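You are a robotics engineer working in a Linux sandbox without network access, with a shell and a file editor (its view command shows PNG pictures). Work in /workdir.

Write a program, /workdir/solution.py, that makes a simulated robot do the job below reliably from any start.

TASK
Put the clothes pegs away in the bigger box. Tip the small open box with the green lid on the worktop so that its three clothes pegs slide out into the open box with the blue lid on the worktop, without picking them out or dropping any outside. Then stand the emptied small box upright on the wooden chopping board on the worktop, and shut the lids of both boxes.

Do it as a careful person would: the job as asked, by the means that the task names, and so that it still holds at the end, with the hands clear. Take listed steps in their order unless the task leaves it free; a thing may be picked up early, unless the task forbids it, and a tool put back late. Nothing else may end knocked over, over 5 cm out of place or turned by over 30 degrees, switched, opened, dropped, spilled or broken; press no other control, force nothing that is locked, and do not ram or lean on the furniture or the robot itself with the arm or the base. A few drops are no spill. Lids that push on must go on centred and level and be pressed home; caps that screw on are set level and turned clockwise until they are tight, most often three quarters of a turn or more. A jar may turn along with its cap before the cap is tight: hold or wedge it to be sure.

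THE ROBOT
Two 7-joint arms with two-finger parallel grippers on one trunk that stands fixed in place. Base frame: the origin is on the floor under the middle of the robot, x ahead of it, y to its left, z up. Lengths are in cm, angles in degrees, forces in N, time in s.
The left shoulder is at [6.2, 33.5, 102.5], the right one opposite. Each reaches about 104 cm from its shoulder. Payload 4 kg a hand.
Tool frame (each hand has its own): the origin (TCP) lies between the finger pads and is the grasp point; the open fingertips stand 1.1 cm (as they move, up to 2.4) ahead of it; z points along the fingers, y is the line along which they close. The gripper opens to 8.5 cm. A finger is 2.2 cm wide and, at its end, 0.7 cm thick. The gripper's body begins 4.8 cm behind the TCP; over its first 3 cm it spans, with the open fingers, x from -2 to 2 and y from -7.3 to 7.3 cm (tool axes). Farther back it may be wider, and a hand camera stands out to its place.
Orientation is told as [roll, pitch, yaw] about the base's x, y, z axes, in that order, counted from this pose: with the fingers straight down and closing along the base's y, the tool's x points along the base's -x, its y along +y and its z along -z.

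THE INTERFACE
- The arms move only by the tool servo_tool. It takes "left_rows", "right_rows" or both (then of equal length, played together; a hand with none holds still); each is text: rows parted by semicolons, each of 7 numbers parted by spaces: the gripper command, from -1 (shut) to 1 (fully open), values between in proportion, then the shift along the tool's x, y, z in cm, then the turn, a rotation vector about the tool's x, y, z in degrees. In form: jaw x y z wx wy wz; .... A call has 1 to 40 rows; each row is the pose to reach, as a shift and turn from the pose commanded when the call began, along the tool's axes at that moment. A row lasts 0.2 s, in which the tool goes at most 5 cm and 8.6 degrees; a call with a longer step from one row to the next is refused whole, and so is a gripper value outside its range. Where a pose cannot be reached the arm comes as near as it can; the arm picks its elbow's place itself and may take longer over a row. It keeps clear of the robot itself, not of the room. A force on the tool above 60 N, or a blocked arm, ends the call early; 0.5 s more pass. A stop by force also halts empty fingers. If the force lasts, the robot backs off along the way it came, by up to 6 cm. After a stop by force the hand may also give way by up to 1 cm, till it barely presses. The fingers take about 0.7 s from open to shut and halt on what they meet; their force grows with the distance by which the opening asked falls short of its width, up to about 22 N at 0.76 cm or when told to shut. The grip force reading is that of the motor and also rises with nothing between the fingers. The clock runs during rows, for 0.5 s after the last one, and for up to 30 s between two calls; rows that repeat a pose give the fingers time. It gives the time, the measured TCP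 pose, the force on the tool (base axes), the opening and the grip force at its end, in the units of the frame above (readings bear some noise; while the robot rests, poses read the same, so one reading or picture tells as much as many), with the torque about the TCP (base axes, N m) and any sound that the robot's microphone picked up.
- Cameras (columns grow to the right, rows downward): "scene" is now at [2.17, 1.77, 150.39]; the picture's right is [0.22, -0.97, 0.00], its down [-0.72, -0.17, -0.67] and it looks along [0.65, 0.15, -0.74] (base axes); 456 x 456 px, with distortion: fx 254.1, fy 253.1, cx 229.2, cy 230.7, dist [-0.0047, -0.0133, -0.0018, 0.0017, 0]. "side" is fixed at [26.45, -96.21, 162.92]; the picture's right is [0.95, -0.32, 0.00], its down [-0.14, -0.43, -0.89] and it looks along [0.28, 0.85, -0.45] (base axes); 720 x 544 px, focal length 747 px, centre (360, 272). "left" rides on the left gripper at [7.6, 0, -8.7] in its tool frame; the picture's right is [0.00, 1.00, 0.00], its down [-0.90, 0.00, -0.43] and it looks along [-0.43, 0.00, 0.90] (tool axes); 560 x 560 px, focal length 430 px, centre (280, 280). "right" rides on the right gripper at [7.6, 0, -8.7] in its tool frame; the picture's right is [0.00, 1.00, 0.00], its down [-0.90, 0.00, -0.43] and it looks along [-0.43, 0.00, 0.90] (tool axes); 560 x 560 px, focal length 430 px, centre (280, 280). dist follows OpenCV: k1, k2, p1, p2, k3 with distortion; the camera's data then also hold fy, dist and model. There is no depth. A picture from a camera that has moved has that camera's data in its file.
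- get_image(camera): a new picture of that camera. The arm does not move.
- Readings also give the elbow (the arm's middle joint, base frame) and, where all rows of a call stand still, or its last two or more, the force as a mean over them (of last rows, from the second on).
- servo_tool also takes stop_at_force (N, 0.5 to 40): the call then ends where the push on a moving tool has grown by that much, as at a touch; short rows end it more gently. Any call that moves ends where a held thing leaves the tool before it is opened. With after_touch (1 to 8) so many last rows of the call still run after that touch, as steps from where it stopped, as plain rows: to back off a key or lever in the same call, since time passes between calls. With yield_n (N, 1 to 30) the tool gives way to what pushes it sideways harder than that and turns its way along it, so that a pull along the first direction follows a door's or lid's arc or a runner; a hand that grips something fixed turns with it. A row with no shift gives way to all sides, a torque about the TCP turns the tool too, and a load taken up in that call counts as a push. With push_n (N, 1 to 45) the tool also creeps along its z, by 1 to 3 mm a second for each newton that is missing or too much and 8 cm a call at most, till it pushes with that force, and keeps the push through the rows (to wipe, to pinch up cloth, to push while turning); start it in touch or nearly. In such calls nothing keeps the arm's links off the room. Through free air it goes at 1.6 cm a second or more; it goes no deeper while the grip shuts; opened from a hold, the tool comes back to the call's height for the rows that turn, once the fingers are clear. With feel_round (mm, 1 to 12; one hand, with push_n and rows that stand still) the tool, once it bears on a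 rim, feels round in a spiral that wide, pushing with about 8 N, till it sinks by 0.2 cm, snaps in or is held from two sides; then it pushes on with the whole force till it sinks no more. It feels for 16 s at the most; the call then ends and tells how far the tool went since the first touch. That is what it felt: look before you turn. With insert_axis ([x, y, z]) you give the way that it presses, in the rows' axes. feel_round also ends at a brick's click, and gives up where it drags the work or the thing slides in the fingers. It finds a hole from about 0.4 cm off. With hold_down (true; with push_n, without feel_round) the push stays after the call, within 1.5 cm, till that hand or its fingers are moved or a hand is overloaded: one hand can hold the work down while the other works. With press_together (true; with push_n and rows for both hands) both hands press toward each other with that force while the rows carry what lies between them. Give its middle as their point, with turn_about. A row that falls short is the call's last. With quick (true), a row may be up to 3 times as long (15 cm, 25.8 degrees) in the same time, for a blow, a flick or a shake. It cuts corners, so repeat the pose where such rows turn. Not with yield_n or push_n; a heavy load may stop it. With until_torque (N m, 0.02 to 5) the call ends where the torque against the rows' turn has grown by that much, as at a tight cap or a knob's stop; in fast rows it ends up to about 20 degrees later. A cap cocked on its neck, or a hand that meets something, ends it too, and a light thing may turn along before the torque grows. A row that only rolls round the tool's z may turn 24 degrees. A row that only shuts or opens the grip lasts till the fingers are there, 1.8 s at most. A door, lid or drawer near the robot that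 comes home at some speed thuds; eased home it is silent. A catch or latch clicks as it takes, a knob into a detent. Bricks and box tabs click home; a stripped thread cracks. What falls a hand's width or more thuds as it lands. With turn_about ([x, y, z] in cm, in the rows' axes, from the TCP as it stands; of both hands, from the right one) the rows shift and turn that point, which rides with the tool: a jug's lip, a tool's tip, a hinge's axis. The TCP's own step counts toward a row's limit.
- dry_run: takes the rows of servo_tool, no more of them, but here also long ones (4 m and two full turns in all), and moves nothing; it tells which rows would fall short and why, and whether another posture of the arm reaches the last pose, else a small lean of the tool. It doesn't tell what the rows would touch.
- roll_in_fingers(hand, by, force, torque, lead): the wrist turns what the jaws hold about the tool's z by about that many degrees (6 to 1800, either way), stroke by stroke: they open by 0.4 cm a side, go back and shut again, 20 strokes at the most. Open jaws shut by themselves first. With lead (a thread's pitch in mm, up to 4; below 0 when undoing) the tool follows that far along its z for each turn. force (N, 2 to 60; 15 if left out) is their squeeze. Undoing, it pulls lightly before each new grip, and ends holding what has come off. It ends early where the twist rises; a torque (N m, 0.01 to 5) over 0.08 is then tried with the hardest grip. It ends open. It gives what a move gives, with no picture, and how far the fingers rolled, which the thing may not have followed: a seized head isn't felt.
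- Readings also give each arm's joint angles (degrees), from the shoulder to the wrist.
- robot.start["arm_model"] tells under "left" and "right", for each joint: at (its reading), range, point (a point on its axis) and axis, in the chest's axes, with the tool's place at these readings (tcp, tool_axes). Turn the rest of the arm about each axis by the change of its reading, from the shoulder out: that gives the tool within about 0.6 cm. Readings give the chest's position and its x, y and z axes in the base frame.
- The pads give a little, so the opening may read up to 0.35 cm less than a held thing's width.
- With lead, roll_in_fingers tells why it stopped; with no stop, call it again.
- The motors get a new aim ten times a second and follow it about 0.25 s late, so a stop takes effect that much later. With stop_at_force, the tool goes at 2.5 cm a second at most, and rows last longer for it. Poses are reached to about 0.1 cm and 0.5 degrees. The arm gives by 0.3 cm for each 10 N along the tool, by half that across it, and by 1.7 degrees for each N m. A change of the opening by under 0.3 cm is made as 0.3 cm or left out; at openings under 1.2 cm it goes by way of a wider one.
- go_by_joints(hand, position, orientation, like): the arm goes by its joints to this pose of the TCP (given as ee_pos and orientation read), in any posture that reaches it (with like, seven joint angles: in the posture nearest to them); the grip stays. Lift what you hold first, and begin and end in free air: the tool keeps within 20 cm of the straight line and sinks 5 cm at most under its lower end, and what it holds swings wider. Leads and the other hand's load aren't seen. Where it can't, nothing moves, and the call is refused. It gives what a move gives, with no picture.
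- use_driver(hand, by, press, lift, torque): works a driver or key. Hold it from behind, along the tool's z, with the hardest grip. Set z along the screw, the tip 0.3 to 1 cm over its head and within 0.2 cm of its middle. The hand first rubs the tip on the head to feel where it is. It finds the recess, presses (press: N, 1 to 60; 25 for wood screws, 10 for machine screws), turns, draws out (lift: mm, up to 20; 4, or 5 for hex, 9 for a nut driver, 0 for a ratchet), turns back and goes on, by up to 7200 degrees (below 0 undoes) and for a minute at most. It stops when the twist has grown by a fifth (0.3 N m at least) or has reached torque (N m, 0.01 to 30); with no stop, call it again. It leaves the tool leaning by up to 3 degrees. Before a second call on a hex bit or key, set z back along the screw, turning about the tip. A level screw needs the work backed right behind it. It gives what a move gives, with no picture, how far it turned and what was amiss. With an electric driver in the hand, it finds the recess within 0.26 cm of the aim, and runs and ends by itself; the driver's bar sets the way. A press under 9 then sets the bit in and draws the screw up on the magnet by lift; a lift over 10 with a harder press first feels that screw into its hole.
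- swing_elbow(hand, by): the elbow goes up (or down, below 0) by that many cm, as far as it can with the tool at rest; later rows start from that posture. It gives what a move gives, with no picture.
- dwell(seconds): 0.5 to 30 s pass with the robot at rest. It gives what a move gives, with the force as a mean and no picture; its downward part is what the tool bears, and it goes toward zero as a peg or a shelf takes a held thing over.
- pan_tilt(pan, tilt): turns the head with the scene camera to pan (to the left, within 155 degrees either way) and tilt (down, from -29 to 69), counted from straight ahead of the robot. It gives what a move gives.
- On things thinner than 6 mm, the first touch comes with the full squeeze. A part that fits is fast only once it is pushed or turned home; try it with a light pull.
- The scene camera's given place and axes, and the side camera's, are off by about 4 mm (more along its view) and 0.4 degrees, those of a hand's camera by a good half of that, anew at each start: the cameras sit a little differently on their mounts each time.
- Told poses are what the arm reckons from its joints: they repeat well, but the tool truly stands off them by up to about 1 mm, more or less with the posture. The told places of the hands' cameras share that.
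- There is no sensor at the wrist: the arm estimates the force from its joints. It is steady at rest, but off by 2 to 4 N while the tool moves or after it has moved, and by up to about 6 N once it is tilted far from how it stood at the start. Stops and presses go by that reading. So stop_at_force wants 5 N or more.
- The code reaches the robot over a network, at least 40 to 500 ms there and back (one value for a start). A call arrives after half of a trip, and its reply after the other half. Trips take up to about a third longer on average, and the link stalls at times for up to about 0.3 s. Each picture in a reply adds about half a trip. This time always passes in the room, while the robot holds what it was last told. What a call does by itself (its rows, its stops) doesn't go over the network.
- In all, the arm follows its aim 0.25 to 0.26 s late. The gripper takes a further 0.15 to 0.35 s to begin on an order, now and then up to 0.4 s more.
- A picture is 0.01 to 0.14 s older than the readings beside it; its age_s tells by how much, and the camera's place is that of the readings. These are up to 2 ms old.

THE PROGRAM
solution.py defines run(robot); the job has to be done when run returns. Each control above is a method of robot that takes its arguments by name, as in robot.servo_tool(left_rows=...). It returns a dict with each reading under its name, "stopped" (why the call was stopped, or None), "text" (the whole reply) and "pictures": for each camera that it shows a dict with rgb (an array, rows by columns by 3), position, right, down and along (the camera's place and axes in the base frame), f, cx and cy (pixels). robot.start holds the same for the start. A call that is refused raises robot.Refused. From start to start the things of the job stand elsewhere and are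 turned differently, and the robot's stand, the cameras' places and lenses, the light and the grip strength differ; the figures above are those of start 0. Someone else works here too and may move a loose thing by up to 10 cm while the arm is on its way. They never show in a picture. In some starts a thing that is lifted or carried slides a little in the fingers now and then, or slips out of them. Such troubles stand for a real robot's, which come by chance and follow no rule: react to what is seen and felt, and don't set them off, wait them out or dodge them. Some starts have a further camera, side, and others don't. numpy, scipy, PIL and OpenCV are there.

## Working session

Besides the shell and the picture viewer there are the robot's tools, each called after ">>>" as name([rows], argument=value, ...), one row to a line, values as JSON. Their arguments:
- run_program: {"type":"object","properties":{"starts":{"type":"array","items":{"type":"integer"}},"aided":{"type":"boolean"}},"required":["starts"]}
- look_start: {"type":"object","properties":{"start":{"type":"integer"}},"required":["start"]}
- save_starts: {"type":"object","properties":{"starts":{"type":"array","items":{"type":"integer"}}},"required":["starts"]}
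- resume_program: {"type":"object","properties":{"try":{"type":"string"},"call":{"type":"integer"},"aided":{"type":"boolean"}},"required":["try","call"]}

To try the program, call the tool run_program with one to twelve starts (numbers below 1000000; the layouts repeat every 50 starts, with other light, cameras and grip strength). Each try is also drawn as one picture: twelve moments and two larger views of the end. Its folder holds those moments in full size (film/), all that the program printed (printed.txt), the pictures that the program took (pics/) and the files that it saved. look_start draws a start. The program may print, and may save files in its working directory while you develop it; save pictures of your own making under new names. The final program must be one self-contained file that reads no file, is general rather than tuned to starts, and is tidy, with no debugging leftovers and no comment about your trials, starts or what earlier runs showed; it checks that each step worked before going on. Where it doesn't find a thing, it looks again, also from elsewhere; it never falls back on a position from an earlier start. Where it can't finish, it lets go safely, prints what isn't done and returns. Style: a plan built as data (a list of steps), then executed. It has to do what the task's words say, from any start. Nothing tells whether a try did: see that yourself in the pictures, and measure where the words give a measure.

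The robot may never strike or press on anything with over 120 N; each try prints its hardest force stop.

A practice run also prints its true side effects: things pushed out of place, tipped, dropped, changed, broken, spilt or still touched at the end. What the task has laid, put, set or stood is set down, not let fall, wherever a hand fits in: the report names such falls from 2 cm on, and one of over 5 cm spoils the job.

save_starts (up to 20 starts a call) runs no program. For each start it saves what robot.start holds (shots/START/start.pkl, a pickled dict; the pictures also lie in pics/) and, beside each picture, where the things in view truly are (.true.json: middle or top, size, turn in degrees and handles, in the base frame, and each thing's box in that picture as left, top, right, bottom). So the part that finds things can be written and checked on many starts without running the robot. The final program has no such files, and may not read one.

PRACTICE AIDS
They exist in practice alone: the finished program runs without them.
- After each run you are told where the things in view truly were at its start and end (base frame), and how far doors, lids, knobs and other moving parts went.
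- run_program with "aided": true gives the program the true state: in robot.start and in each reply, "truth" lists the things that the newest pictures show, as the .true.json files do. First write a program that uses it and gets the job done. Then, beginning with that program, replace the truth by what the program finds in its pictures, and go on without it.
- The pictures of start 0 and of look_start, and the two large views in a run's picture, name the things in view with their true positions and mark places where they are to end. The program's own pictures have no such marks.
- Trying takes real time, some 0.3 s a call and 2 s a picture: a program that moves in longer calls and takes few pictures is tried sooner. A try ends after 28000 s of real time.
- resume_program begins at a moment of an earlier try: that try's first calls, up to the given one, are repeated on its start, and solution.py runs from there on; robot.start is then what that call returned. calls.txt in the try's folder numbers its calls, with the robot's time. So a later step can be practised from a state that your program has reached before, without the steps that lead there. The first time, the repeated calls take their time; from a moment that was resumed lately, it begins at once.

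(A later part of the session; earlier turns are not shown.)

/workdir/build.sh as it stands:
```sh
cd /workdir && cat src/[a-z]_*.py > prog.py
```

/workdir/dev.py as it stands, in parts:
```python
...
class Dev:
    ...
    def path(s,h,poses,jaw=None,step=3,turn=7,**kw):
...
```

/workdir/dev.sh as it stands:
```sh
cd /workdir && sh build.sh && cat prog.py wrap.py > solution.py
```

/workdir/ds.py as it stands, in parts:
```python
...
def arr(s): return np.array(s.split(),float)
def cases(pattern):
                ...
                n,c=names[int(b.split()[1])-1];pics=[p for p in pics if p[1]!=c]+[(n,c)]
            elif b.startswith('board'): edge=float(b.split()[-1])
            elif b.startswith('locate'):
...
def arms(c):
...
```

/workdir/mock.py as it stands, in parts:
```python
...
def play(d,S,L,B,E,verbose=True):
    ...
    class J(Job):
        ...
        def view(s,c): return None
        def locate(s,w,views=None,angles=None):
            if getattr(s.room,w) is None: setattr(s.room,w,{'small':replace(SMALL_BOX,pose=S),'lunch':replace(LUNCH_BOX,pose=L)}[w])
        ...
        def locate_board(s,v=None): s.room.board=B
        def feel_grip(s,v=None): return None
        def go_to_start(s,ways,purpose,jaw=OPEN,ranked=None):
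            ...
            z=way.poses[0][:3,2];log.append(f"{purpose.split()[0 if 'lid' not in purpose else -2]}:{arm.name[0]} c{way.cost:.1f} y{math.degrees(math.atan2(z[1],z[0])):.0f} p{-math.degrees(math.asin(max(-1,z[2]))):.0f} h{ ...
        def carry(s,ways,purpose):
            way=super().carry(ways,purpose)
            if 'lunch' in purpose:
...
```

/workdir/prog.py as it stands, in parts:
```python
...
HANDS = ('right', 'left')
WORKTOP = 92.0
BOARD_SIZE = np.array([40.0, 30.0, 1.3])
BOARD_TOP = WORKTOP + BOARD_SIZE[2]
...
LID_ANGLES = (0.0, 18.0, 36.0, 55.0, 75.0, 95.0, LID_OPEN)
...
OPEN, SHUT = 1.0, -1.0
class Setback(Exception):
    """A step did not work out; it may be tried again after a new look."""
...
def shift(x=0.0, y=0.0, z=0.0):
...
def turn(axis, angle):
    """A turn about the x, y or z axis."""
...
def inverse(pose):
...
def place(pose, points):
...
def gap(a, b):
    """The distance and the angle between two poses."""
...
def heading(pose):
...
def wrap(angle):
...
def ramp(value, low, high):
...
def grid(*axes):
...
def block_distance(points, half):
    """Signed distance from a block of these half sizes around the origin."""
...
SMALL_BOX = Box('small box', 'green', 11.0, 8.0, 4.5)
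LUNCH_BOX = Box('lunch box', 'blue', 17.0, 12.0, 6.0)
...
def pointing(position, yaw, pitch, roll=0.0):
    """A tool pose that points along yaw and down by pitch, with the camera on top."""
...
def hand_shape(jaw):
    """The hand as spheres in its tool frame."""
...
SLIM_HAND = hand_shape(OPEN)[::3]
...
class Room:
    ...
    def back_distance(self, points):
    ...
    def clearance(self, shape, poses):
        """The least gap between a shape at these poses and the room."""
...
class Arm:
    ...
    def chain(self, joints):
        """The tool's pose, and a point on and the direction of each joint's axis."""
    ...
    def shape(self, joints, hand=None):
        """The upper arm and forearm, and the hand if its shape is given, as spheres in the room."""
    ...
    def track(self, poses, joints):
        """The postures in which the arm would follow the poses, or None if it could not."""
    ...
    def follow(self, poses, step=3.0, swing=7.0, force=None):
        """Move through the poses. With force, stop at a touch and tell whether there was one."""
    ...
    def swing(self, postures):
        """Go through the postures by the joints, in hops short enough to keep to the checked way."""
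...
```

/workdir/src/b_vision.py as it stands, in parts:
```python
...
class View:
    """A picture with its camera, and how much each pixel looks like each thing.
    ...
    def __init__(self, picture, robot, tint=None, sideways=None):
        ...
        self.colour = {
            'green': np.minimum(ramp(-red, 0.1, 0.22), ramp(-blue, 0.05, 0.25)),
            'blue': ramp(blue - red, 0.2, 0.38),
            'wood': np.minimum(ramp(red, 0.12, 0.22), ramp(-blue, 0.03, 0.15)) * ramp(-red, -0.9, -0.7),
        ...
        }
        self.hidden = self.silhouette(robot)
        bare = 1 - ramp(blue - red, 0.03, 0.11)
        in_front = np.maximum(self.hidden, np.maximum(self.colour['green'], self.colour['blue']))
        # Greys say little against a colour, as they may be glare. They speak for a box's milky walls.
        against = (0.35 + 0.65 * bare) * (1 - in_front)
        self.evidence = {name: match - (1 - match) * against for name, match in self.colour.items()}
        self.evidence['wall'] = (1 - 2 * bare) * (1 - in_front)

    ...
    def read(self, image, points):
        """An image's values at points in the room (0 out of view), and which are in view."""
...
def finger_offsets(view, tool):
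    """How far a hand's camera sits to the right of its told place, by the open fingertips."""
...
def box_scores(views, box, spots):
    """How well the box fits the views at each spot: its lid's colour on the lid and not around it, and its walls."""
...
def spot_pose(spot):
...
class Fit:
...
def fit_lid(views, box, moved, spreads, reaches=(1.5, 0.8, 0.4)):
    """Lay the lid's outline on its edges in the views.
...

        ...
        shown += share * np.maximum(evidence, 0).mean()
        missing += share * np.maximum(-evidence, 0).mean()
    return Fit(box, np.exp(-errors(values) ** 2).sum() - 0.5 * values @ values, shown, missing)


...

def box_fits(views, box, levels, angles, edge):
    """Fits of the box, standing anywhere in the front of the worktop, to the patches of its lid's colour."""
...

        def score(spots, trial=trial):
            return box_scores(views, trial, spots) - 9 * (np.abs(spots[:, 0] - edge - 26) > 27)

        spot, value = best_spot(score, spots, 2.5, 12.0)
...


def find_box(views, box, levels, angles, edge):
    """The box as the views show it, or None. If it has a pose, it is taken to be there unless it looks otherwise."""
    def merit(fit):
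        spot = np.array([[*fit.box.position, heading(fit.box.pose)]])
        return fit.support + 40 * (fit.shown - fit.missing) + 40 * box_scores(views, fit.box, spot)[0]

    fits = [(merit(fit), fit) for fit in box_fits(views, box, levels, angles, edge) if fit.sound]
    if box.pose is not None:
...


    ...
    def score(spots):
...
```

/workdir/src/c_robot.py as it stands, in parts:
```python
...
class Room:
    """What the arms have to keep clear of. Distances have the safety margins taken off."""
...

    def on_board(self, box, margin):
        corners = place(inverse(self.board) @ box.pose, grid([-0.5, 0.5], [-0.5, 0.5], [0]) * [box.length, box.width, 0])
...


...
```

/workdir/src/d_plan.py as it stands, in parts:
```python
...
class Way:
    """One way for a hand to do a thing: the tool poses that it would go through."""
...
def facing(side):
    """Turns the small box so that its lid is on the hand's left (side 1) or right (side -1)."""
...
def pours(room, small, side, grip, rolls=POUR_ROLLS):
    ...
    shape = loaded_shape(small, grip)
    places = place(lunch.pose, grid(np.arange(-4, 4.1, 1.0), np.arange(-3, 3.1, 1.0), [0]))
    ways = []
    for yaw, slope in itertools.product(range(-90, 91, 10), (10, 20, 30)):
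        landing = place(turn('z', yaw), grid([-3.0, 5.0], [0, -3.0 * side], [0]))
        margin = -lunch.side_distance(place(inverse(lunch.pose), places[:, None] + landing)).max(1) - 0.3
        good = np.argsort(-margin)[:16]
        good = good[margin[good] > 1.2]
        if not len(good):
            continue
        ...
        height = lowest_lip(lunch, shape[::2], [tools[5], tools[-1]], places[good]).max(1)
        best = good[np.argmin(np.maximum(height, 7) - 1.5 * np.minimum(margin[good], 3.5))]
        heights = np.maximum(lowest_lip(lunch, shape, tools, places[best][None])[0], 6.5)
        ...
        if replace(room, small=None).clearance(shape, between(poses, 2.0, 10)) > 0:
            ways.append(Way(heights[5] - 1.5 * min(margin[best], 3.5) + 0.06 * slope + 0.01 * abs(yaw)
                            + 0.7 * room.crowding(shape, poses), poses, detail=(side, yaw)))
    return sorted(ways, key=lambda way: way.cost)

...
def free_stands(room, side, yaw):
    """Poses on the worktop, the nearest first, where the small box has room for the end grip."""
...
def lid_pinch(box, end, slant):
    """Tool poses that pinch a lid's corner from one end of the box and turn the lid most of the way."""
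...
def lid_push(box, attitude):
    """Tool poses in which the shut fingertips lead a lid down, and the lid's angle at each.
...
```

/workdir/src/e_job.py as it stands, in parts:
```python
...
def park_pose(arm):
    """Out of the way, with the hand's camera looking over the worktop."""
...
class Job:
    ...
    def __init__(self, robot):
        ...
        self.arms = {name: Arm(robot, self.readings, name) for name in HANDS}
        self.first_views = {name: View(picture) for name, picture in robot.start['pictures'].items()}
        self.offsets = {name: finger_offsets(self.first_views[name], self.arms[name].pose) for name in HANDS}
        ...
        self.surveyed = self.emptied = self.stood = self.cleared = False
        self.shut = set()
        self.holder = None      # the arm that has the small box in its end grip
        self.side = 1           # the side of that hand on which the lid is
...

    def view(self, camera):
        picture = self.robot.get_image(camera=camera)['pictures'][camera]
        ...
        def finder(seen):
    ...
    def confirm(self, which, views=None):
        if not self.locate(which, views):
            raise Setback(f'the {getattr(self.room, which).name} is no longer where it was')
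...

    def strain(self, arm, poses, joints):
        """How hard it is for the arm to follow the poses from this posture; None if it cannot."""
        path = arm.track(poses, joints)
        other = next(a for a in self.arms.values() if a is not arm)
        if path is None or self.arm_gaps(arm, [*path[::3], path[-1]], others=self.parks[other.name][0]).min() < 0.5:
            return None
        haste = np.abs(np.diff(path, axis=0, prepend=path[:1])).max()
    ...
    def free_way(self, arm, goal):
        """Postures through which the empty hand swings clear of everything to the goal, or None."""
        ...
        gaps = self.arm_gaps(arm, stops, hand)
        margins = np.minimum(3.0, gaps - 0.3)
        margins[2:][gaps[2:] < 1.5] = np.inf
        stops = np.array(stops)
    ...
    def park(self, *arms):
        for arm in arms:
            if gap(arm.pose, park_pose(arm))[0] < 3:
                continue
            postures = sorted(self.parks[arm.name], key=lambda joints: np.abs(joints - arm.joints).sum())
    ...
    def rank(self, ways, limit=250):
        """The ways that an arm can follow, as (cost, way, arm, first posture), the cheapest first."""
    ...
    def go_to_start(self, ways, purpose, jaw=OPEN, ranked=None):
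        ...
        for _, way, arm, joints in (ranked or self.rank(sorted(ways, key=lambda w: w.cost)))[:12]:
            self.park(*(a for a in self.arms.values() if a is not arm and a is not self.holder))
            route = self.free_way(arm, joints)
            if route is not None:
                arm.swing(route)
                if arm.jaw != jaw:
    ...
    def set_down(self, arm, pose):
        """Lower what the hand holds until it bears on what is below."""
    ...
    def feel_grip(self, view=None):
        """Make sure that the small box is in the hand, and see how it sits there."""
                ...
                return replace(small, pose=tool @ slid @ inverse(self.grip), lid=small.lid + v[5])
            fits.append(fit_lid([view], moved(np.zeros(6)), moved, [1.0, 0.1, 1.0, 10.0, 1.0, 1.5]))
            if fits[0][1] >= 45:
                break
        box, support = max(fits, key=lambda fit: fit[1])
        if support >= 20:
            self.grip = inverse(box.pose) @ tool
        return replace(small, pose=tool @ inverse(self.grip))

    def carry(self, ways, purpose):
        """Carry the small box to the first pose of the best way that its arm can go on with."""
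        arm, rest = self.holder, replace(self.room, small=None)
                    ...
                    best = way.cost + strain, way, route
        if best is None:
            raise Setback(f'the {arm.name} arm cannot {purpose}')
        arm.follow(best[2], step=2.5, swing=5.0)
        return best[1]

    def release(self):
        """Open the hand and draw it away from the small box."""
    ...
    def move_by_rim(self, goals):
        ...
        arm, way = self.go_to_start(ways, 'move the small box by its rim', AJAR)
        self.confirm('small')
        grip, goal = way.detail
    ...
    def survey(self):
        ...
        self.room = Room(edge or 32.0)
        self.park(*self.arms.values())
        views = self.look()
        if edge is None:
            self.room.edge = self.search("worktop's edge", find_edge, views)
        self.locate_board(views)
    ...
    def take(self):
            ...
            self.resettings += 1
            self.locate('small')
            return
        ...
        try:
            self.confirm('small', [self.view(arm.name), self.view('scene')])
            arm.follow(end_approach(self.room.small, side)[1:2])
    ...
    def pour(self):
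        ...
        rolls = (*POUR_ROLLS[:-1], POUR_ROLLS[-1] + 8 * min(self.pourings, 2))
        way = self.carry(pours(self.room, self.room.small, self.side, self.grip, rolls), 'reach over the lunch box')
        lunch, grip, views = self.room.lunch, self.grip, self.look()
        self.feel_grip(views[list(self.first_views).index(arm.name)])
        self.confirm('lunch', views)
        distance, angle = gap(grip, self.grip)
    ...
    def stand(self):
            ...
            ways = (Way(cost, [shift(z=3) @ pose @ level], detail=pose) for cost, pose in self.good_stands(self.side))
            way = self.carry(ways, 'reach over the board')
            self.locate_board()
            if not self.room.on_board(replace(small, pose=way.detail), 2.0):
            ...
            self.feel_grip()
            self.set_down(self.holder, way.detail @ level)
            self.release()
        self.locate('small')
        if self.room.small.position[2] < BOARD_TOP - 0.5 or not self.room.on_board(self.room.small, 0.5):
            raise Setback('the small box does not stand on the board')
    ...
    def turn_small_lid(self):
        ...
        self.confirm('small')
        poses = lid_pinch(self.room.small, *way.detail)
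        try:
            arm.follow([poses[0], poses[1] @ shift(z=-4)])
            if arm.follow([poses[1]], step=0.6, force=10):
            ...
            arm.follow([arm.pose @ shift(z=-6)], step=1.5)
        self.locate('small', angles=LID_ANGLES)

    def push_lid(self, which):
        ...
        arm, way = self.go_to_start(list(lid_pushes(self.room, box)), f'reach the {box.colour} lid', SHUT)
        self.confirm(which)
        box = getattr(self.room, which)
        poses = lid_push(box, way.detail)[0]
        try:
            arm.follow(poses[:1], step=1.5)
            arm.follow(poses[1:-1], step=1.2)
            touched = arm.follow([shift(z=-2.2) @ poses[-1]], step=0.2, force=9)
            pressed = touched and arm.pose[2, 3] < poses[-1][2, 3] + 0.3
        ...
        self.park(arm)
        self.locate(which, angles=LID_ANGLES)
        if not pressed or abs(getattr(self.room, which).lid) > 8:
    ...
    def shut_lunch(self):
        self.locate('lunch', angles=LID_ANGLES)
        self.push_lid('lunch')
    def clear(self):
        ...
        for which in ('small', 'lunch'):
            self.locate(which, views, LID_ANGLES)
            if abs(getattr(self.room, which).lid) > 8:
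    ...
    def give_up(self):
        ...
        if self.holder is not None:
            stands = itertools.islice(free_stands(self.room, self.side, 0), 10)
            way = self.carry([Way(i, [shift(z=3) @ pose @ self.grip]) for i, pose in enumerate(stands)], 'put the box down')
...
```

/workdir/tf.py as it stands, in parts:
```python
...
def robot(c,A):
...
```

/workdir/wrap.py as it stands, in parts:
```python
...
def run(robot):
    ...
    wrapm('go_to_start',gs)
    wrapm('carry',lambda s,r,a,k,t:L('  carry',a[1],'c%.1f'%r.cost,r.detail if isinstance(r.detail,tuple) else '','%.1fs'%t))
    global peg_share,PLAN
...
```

View /workdir/mine/m.png

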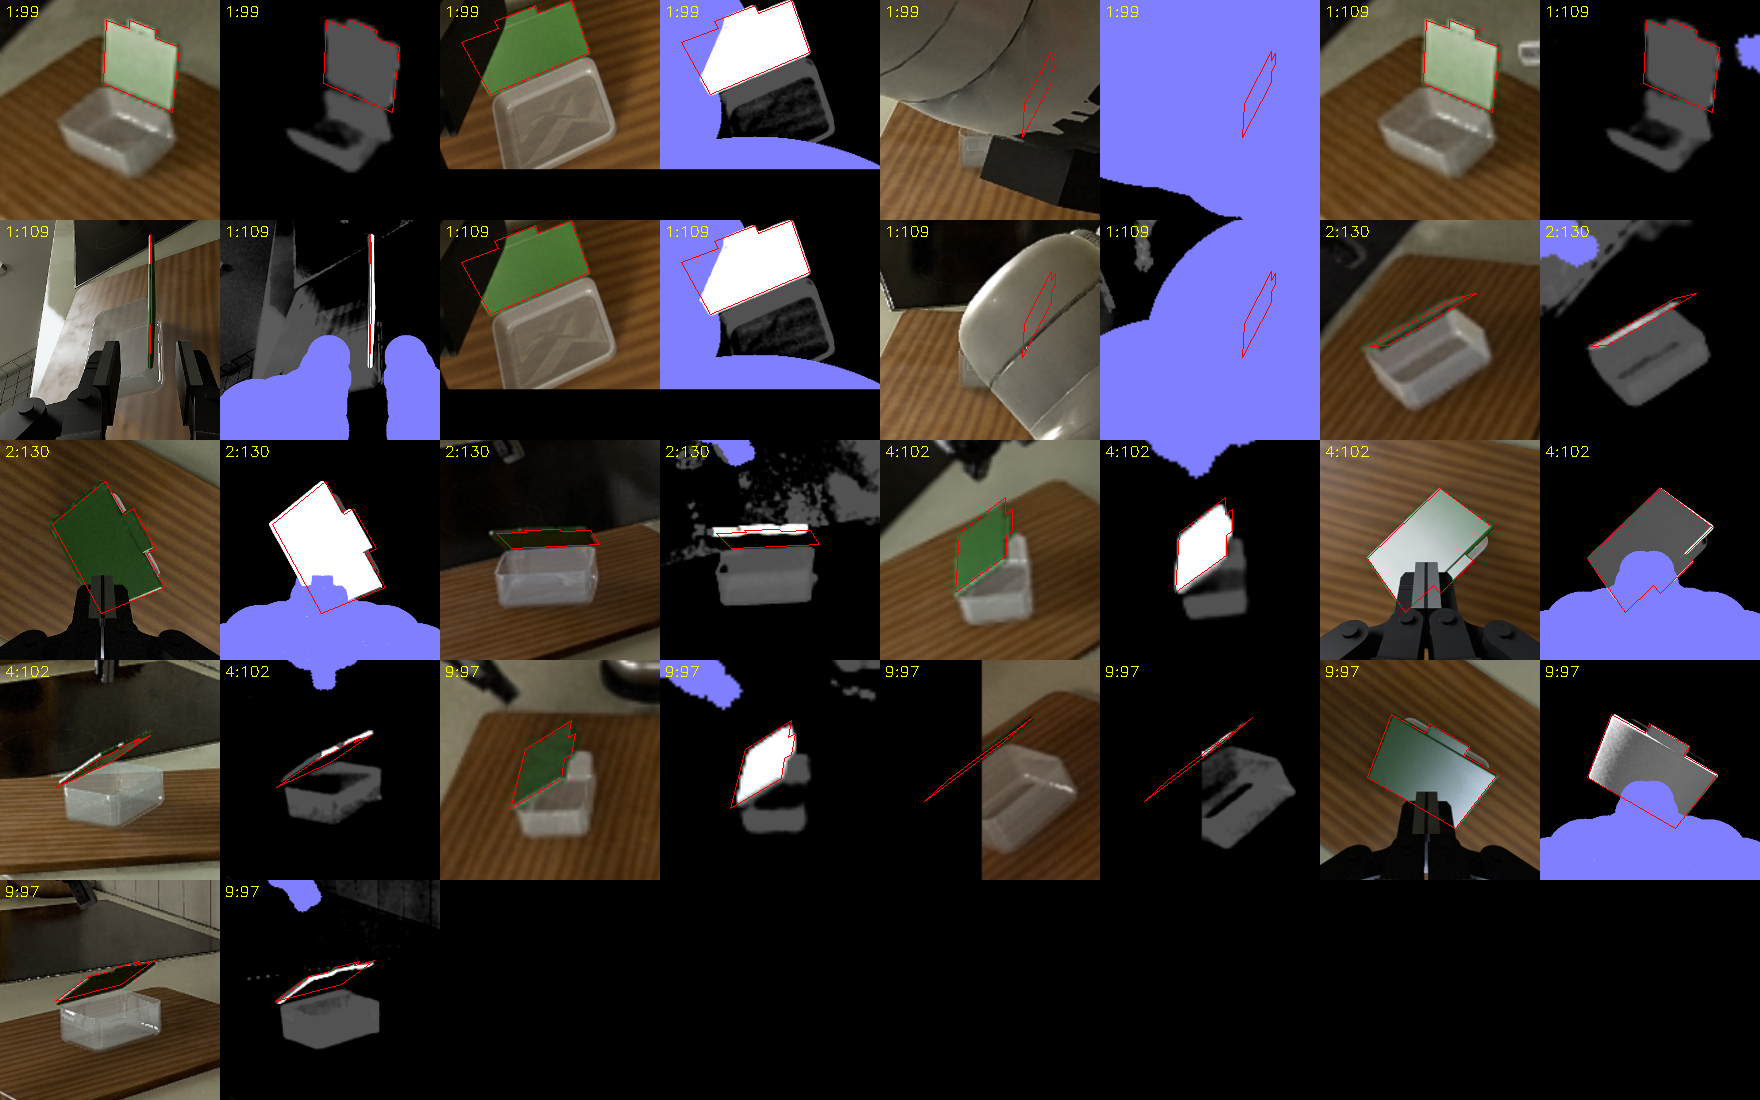

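```bash
cd /workdir; python3 - <<'E'
p='src/b_vision.py';s=open(p).read()
s=s.replace("ramp(-blue, 0.05, 0.25)),\n            'blue'","ramp(-blue, -0.08, 0.1)),\n            'blue'")
s=s.replace("bare = 1 - ramp(blue - red, 0.03, 0.11)\n","bare = (1 - ramp(blue - red, 0.03, 0.11)) * ramp(self.light, 3.2, 3.7)\n")
s=s.replace("# Greys say little against a colour, as they may be glare. They speak for a box's milky walls.","# Greys and blacks say little against a colour, as they may be glare or shade. Greys speak for a milky wall.")
s=s.replace("against = (0.35 + 0.65 * bare)","against = (0.15 + 0.85 * bare)")
s=s.replace("self.evidence['wall'] = (1 - 2 * bare) * (1 - in_front)","self.evidence['wall'] = (ramp(self.light, 3.2, 3.7) - 2 * bare) * (1 - in_front)")
s=s.replace("missing += share * np.maximum(-evidence, 0).mean()","missing += share * (evidence < -0.5).mean()")
s=s.replace("def box_fits(views, box, levels, angles, edge):","def box_fits(views, box, levels, angles, room):")
s=s.replace("""            return box_scores(views, trial, spots) - 9 * (np.abs(spots[:, 0] - edge - 26) > 27)
""","""            return box_scores(views, trial, spots) - surprise(box, spots, trial.lid) - 9 * ~room.bears(spots[:, :3])
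""")
s=s.replace("def box_fits(",'''def surprise(known, spots, lid):
    """What speaks against a box being so far from how it was last known."""
    if known.pose is None:
        return 0.0
    return (0.15 * ramp(np.abs(wrap(spots[:, 3] - heading(known.pose))), 40, 120) + 0.1 * ramp(abs(lid - known.lid), 10, 40)
            + 0.1 * ramp(np.linalg.norm(spots[:, :3] - known.position, axis=1), 11, 20))


def box_fits(''')
s=s.replace("def find_box(views, box, levels, angles, edge):","def find_box(views, box, levels, angles, room):")
s=s.replace("box_fits(views, box, levels, angles, edge) if","box_fits(views, box, levels, angles, room) if")
s=s.replace("""        return fit.support + 40 * (fit.shown - fit.missing) + 40 * box_scores(views, fit.box, spot)[0]
""","""        score = fit.shown - fit.missing + box_scores(views, fit.box, spot) - 3 * surprise(box, spot, fit.box.lid)
        return fit.support + 50 * score[0]
""")
open(p,'w').write(s)
p='src/c_robot.py';s=open(p).read()
s=s.replace('''    def on_board(self''','''    def bears(self, points):
        """Whether a box could stand at each point: on the board, or on the worktop before its back row."""
        over_board = block_distance(place(inverse(self.board), points)[:, :2], BOARD_SIZE[:2] / 2)
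        on_worktop = (over_board > -2) & (np.abs(points[:, 0] - self.edge - 26) < 27)
        return np.where(points[:, 2] > WORKTOP + 0.5, over_board < 2, on_worktop)

    def on_board(self''')
open(p,'w').write(s)
p='ds.py';s=open(p).read()
s=s.replace("edge=float(b.split()[-1])","m=re.match(r'board \\[(.*?)\\] (\\S+)',b);edge=Room(float(b.split()[-1]),spot_pose([*arr(m[1]),92,float(m[2])]))")
open(p,'w').write(s)
E
sh build.sh; export OMP_NUM_THREADS=1; (python3 tf.py '013_start[123]' > /tmp/a.txt 2>&1 &); timeout 550 python3 tf.py '01[23]_start[0459]'; sleep 5; cat /tmp/a.txt
```

```text
013_start4:70 green lid 115 far- [ 1.4 -0.1 -1.1  0. ]
244 1 183.06494688987732
013_start1:58 blue lid 115 far- None
013_start2:139 green lid 0 near [ 1.5  1.  -0.9  0. ] far [ 1.5  1.  -0.9  0. ] far- [ 1.4 -0.2 -1.   0. ]
013_start2:150 blue lid 115 near [ 0.7 -1.2 -1.1  0. ]
013_start3:50 blue lid 104 far [0.7 0.5 9.7 0. ] far- [ 0.8  0.4 10.5  0. ]
164 7 120.91391801834106
```

```bash
cd /workdir; python3 - <<'E'
p='src/e_job.py';s=open(p).read()
s=s.replace("self.first_views = {name: View(picture) for name, picture in robot.start['pictures'].items()}",
 "self.first_views = {name: View(picture, self.outline()) for name, picture in robot.start['pictures'].items()}")
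a=s.index("    def view(self");b=s.index("    def strain(")
s=s[:a]+'''    def outline(self):
        return np.vstack([arm.shape(arm.joints, hand_shape(arm.width / 4.25 - 1)) for arm in self.arms.values()])

    def view(self, camera):
        seen = self.robot.get_image(camera=camera)['pictures'][camera], self.outline(), self.first_views[camera].tint
        if camera not in HANDS:
            return View(*seen)
        if self.arms[camera].width > 8.4:
            self.offsets[camera] += finger_offsets(View(*seen), self.arms[camera].pose)
        return View(*seen, float(np.median(self.offsets[camera])) if self.offsets[camera] else None)

    def look(self):
        return [self.view(camera) for camera in self.first_views]

    def other_looks(self, target, free):
        """Views of a target with the free hands out of the way, and then with one looking from place after place."""
        self.readings.update(self.robot.pan_tilt(pan=0.5 * math.degrees(math.atan2(target[1], target[0])), tilt=48))
        self.park(*free)
        yield self.look()
        for yaw, aside in ((-30, 0), (40, 0), (-50, -15), (10, 25)):
            poses = [pointing(target + [0, aside, 0], yaw + change, pitch) @ turn('y', -20) @ shift(z=-distance)
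                     for change in (0, -25, 25) for pitch in (55, 40) for distance in (30, 42)]
            ways = [Way(0.5 * i, [pose], [arm.name for arm in free]) for i, pose in enumerate(poses)
                    if self.room.clearance(hand_shape(OPEN), [pose]) > 4]
            for _, _, arm, joints in self.rank(ways)[:8]:
                route = self.free_way(arm, joints)
                if route is not None:
                    arm.swing(route)
                    views = self.look()
                    self.park(arm)
                    yield views
                    break

    def search(self, what, finder, views=None, about=None, busy=None):
        """What the finder makes of the views; failing that, of others. A busy arm stays where it is."""
        free = [arm for arm in self.arms.values() if arm not in (busy, self.holder)]
        target = np.array([self.room.edge + 25, 0, WORKTOP]) if about is None else about
        for seen in itertools.chain([views or self.look()], self.other_looks(target, free)):
            found = finder(seen)
            if found is not None:
                return found
        raise Setback(f'the {what} is not to be seen')

    def locate(self, which, views=None, busy=None):
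        """Find a box anew, and tell whether it is about where it was last known."""
        known = getattr(self.room, which)
        box = known or {'small': SMALL_BOX, 'lunch': LUNCH_BOX}[which]
        levels = (WORKTOP, BOARD_TOP) if which == 'small' else (WORKTOP,)
        angles = LID_ANGLES if which in self.lids_touched else (box.lid,)
        box = self.search(box.name, lambda seen: find_box(seen, box, levels, angles, self.room),
                          views, known and known.position, busy)
        setattr(self.room, which, box)
        distance, angle = gap(known.pose, box.pose) if known else (0, 0)
        return distance < 2.0 and angle < 8 and abs(box.lid - (known or box).lid) < 15

    def locate_board(self, views=None):
        self.room.board = self.search('chopping board', find_board, views)

    def confirm(self, arm, views=None):
        """Before a hand goes in: make sure that nothing has been moved since its way was planned."""
        views = views or self.look()
        moved = [which for which in ('lunch', 'small') if not (self.holder and which == 'small')
                 and not self.locate(which, views, arm)]
        if moved:
            raise Setback(f'the {getattr(self.room, moved[0]).name} is no longer where it was')

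    # ------------------------------------------------------------ moving

    def other(self, arm):
        return next(other for other in self.arms.values() if other is not arm)

    def arm_gaps(self, arm, postures, hand=None, others=None):
        """For each posture, the least gap between the arm and the room, the other arm or itself.

        The hand counts against the room only if its shape is given.
        """
        theirs = self.other(arm).shape(self.other(arm).joints if others is None else others, SLIM_HAND)
        spheres = np.stack([arm.shape(joints, SLIM_HAND if hand is None else hand) for joints in postures])
        points, radii = spheres[..., :3], spheres[..., 3]
        apart = (np.linalg.norm(points[..., None, :] - theirs[:, :3], axis=-1) - theirs[:, 3]).min(-1) - 3.5 - radii
        folded = np.linalg.norm(points[:, 10:, None] - points[:, None, :4], axis=-1).min(2) - radii[:, 10:] - 8.0
        if hand is None:
            points, radii = points[:, :10], radii[:, :10]
        clear = np.minimum(self.room.distance(points) - radii, np.maximum(self.room.back_distance(points) - radii, 1.6))
        return np.min([clear.min(1), apart.min(1), folded.min(1)], 0)

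    def parked(self, arm):
        return gap(arm.pose, park_pose(arm))[0] < 3

'''+s[b:]
s=s.replace("""        path = arm.track(poses, joints)
        other = next(a for a in self.arms.values() if a is not arm)
        if path is None or self.arm_gaps(arm, [*path[::3], path[-1]], others=self.parks[other.name][0]).min() < 0.5:
""","""        path, other = arm.track(poses, joints), self.other(arm)
        others = other.joints if self.parked(other) else self.parks[other.name][0]
        if path is None or self.arm_gaps(arm, [*path[::2], path[-1]], others=others).min() < 0.5:
""")
s=s.replace("""        margins = np.minimum(3.0, gaps - 0.3)
""","""        if gaps[1] < -0.3:
            return None
        margins = np.minimum(3.0, gaps - 0.3)
""")
s=s.replace("if gap(arm.pose, park_pose(arm))[0] < 3:\n                continue","if self.parked(arm):\n                continue")
s=s.replace("""            self.park(*(a for a in self.arms.values() if a is not arm and a is not self.holder))
            route = self.free_way(arm, joints)
            if route is not None:
""","""            self.park(self.other(arm))
            route = self.strain(arm, way.poses, joints) is not None and self.free_way(arm, joints)
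            if route:
""")
s=s.replace("        self.shut = set()\n","        self.lids_touched, self.shut = set(), set()\n")
s=s.replace("self.confirm('small', [self.view(arm.name), self.view('scene')])","self.confirm(arm)")
s=s.replace("self.confirm('small')","self.confirm(arm)").replace("self.confirm(which)","self.confirm(arm)").replace("self.confirm('lunch', views)","self.confirm(arm, views)")
s=s.replace("self.locate('small', angles=LID_ANGLES)","self.locate('small')").replace("self.locate(which, angles=LID_ANGLES)","self.locate(which)").replace("self.locate('lunch', angles=LID_ANGLES)","self.locate('lunch')").replace("self.locate(which, views, LID_ANGLES)","self.locate(which, views)")
s=s.replace("""        poses = lid_pinch(self.room.small, *way.detail)
""","""        poses = lid_pinch(self.room.small, *way.detail)
        self.lids_touched.add('small')
""").replace("""        poses = lid_push(box, way.detail)[0]
""","""        poses = lid_push(box, way.detail)[0]
        self.lids_touched.add(which)
""")
s=s.replace("""            fits.append(fit_lid([view], moved(np.zeros(6)), moved, [1.0, 0.1, 1.0, 10.0, 1.0, 1.5]))
            if fits[0][1] >= 45:
                break
        box, support = max(fits, key=lambda fit: fit[1])
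        if support >= 20:
            self.grip = inverse(box.pose) @ tool
""","""            fits.append(fit_lid([view], moved(np.zeros(6)), moved, [1.0, 0.1, 1.0, 10.0, 1.0, 1.5]))
            if fits[0].support >= 40:
                break
        fit = max(fits, key=lambda fit: fit.support)
        if fit.support >= 15:
            self.grip = inverse(fit.box.pose) @ tool
""")
# put the box down again when the hand that has it cannot go on
s=s.replace("""        if best is None:
            raise Setback(f'the {arm.name} arm cannot {purpose}')
        arm.follow(best[2], step=2.5, swing=5.0)
        return best[1]
""","""        if best is not None:
            arm.follow(best[2], step=2.5, swing=5.0)
        return best and best[1]

    def put_down(self):
        \"\"\"Stand the small box on a free part of the worktop.\"\"\"
        small = self.room.small = self.feel_grip()
        level = self.level_grip()
        stands = (pose for yaw in (heading(small.pose @ facing(self.side)), 0, -30, 30)
                  for pose in itertools.islice(free_stands(self.room, self.side, yaw), 8))
        way = self.carry(Way(0.1 * i, [shift(z=3) @ pose @ level], detail=pose) for i, pose in enumerate(stands))
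        if way is None:
            raise Setback('there is no room to put the small box down')
        self.set_down(self.holder, way.detail @ level)
        self.release()

    def level_grip(self):
        return self.grip
""")
s=s.replace("    def level_grip(self):\n        return self.grip\n","").replace("        level = self.level_grip()\n","").replace("@ pose @ level], detail=pose) for i, pose","@ pose @ self.grip], detail=pose) for i, pose").replace("""        self.set_down(self.holder, way.detail @ level)
        self.release()

""","""        self.set_down(self.holder, way.detail @ self.grip)
        self.release()
""",1)
s=s.replace("def carry(self, ways, purpose):\n        \"\"\"Carry the small box to the first pose of the best way that its arm can go on with.\"\"\"","def carry(self, ways):\n        \"\"\"Carry the small box to the first pose of the best way that its arm can go on with, if there is one.\"\"\"")
s=s.replace("""self.grip, rolls), 'reach over the lunch box')
""","""self.grip, rolls))
        if way is None:
            self.put_down()
            raise Setback(f'the {arm.name} arm cannot tip the small box over the lunch box')
""")
s=s.replace("""            way = self.carry(ways, 'reach over the board')
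""","""            way = self.carry(ways)
            if way is None:
                self.put_down()
                raise Setback('the hand that had the small box cannot reach the board')
""")
a=s.index("            stands = itertools.islice(free_stands(self.room, self.side, 0), 10)");b=s.index("        self.park(*self.arms.values())\n\n\n# ---")
s=s[:a]+"            self.put_down()\n"+s[b:]
s=s.replace("            arm.follow(poses[1:-1], step=1.2)\n            touched = arm.follow(","            touched = arm.follow(poses[1:-1], step=0.5, force=14) or arm.follow(")
open(p,'w').write(s)

p='src/d_plan.py';s=open(p).read()
s=s.replace("grid(np.arange(-4, 4.1, 1.0), np.arange(-3, 3.1, 1.0), [0]))","grid(np.arange(-5, 5.1, 0.5), np.arange(-4, 4.1, 0.5), [0]))")
s=s.replace("range(-90, 91, 10), (10, 20, 30)):","range(-90, 91, 10), (4, 12, 22)):")
s=s.replace("grid([-3.0, 5.0], [0, -3.0 * side], [0]))","grid([-2.5 + 0.1 * slope, 5.5 + 0.13 * slope], [-0.5 * side, -5.5 * side], [0]))")
s=s.replace("""        good = np.argsort(-margin)[:16]
        good = good[margin[good] > 1.2]
""","""        good = np.argsort(-margin)[:32:2]
        good = good[margin[good] > 0.6]
""")
s=s.replace("np.maximum(height, 7) - 1.5 * np.minimum(margin[good], 3.5))]","np.maximum(height, 8) - 2.5 * margin[good])]")
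s=s.replace("Way(heights[5] - 1.5 * min(margin[best], 3.5) + 0.06 * slope","Way(max(heights[5], 8) - 2.5 * margin[best] + 0.06 * slope")
s=s.replace("poses, detail=(side, yaw)))","poses, detail=(side, yaw, slope, round(float(margin[best]), 1))))")
open(p,'w').write(s)

p='mock.py';s=open(p).read()
s=s.replace("def locate(s,w,views=None,angles=None):","def locate(s,w,views=None,busy=None):").replace("def carry(s,ways,purpose):\n            way=super().carry(ways,purpose)","def carry(s,ways):\n            way=super().carry(ways);purpose='' if way is None else 'lunch' if len(way.poses)>1 else 'board'")
s=s.replace("def feel_grip(s,v=None): return None","def feel_grip(s,v=None): return replace(s.room.small,pose=s.holder.pose@inverse(s.grip))")
open(p,'w').write(s)
p='wrap.py';s=open(p).read()
s=s.replace("L('  carry',a[1],'c%.1f'%r.cost,","r and L('  carry','reach over the lunch box' if len(r.poses)>1 else 'to board','c%.1f'%r.cost,")
open(p,'w').write(s)
E
sh dev.sh; sed -n '/def feel_grip/,/def grips/p' src/e_job.py | head -120
```

```text
    def feel_grip(self, view=None):
        """Make sure that the small box is in the hand, and see how it sits there."""
        arm = self.holder
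        if not 7.3 < arm.width < 8.3:
            self.holder = None
            arm.grip(OPEN)
            raise Setback('the small box is not in the hand')
        view, tool, small = view or self.view(arm.name), arm.pose, self.room.small
        fits = []
        for pitch in (0, -12, 12, -24, 24):
            def moved(v, pitch=pitch):
                slid = shift(v[0], v[1], v[2]) @ turn('y', pitch + v[3]) @ turn('x', v[4])
                return replace(small, pose=tool @ slid @ inverse(self.grip), lid=small.lid + v[5])
            fits.append(fit_lid([view], moved(np.zeros(6)), moved, [1.0, 0.1, 1.0, 10.0, 1.0, 1.5]))
            if fits[0].support >= 40:
                break
        fit = max(fits, key=lambda fit: fit.support)
        if fit.support >= 15:
            self.grip = inverse(fit.box.pose) @ tool
        return replace(small, pose=tool @ inverse(self.grip))

    def carry(self, ways):
        """Carry the small box to the first pose of the best way that its arm can go on with, if there is one."""
        arm, rest = self.holder, replace(self.room, small=None)
        shape, best = loaded_shape(self.room.small, self.grip), None
        for way in ways:
            if best and way.cost > best[0]:
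                break
            if next(arm.postures(way.poses[0]), None) is None:
                continue
            for route in carry_routes(rest, shape, arm.pose, way.poses[0], inverse(self.grip)):
                strain = self.strain(arm, [arm.pose, *route, *way.poses], arm.joints)
                if strain is not None and (best is None or way.cost + strain < best[0]):
                    best = way.cost + strain, way, route
        if best is not None:
            arm.follow(best[2], step=2.5, swing=5.0)

    def put_down(self):
        """Stand the small box on a free part of the worktop."""
        small = self.room.small = self.feel_grip()
        stands = (pose for yaw in (heading(small.pose @ facing(self.side)), 0, -30, 30)
                  for pose in itertools.islice(free_stands(self.room, self.side, yaw), 8))
        way = self.carry(Way(0.1 * i, [shift(z=3) @ pose @ self.grip], detail=pose) for i, pose in enumerate(stands))
        if way is None:
            raise Setback('there is no room to put the small box down')
        self.set_down(self.holder, way.detail @ self.grip)
        self.release()

    def release(self):
        """Open the hand and draw it away from the small box."""
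        arm, self.holder = self.holder, None
        box = replace(self.room.small, pose=arm.pose @ inverse(self.grip))
        self.room.small = replace(box, pose=shift(*box.position) @ turn('z', heading(box.pose)))
        arm.grip(OPEN)
        away = self.room.small.pose @ facing(self.side)
        arm.follow([away @ shift(x, 0, z) @ inverse(away) @ arm.pose for x, z in END_APPROACH[1::-1]], step=1.5)

    def move_by_rim(self, goals):
        """Pinch the small box's front wall and stand the box at the first goal that can be reached."""
        ways = [replace(way, cost=way.cost + rank) for rank, goal in enumerate(goals) for way in rim_moves(self.room, goal)]
        arm, way = self.go_to_start(ways, 'move the small box by its rim', AJAR)
        self.confirm(arm)
        grip, goal = way.detail
        start, route = self.room.small.pose @ grip, way.poses[2:-1]
        arm.follow([shift(z=3) @ start])
        try:
            if arm.follow([start], step=0.6, force=10):
                raise Setback('the fingers met something above the rim')
            arm.grip(SHUT)
            if not 0.08 < arm.width < 0.8:
                raise Setback('the fingers missed the rim')
            arm.follow(route[:-1], step=2.0, swing=6.0)
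            self.set_down(arm, route[-1])
            self.room.small = replace(self.room.small, pose=goal)
        finally:
            arm.grip(AJAR)
            arm.follow([shift(z=6) @ arm.pose])

    # ------------------------------------------------------------ the steps

    def survey(self):
        edge = find_edge(list(self.first_views.values()))
        self.room = Room(edge or 32.0)
        self.park(*self.arms.values())
        views = self.look()
        if edge is None:
            self.room.edge = self.search("worktop's edge", find_edge, views)
        self.locate_board(views)
        self.locate('lunch', views)
        self.locate('small', views)
        self.surveyed = True

    def grips(self, side):
```

```bash
cd /workdir; ls; ls src; wc -l src/*.py; cat src/build.sh src/dev.sh 2>/dev/null || cat build.sh dev.sh
```

```text
build.sh
cal.py
dbg.py
dbg2.py
dbg3.py
dev.py
dev.sh
dims.py
ds.py
exp2.py
fc.py
fc2.py
geo.py
kin.py
lg.sh
mall.sh
mine
mock.py
mont.py
ov.py
pegs.py
pics
pr.sh
prog.py
runs
shots
solution.py
src
start0
summ.py
t1.py
t2.py
t3.py
t4.py
t5.py
t6.py
t7.py
tab.py
tab2.py
te.py
tf.py
tk.py
tv.py
vis.py
wb.py
wrap.py
x1.py
a_base.py
b_vision.py
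c_robot.py
d_plan.py
e_job.py
  158 src/a_base.py
  306 src/b_vision.py
  249 src/c_robot.py
  219 src/d_plan.py
  543 src/e_job.py
 1475 total
cd /workdir && cat src/[a-z]_*.py > prog.py
cd /workdir && sh build.sh && cat prog.py wrap.py > solution.py
```

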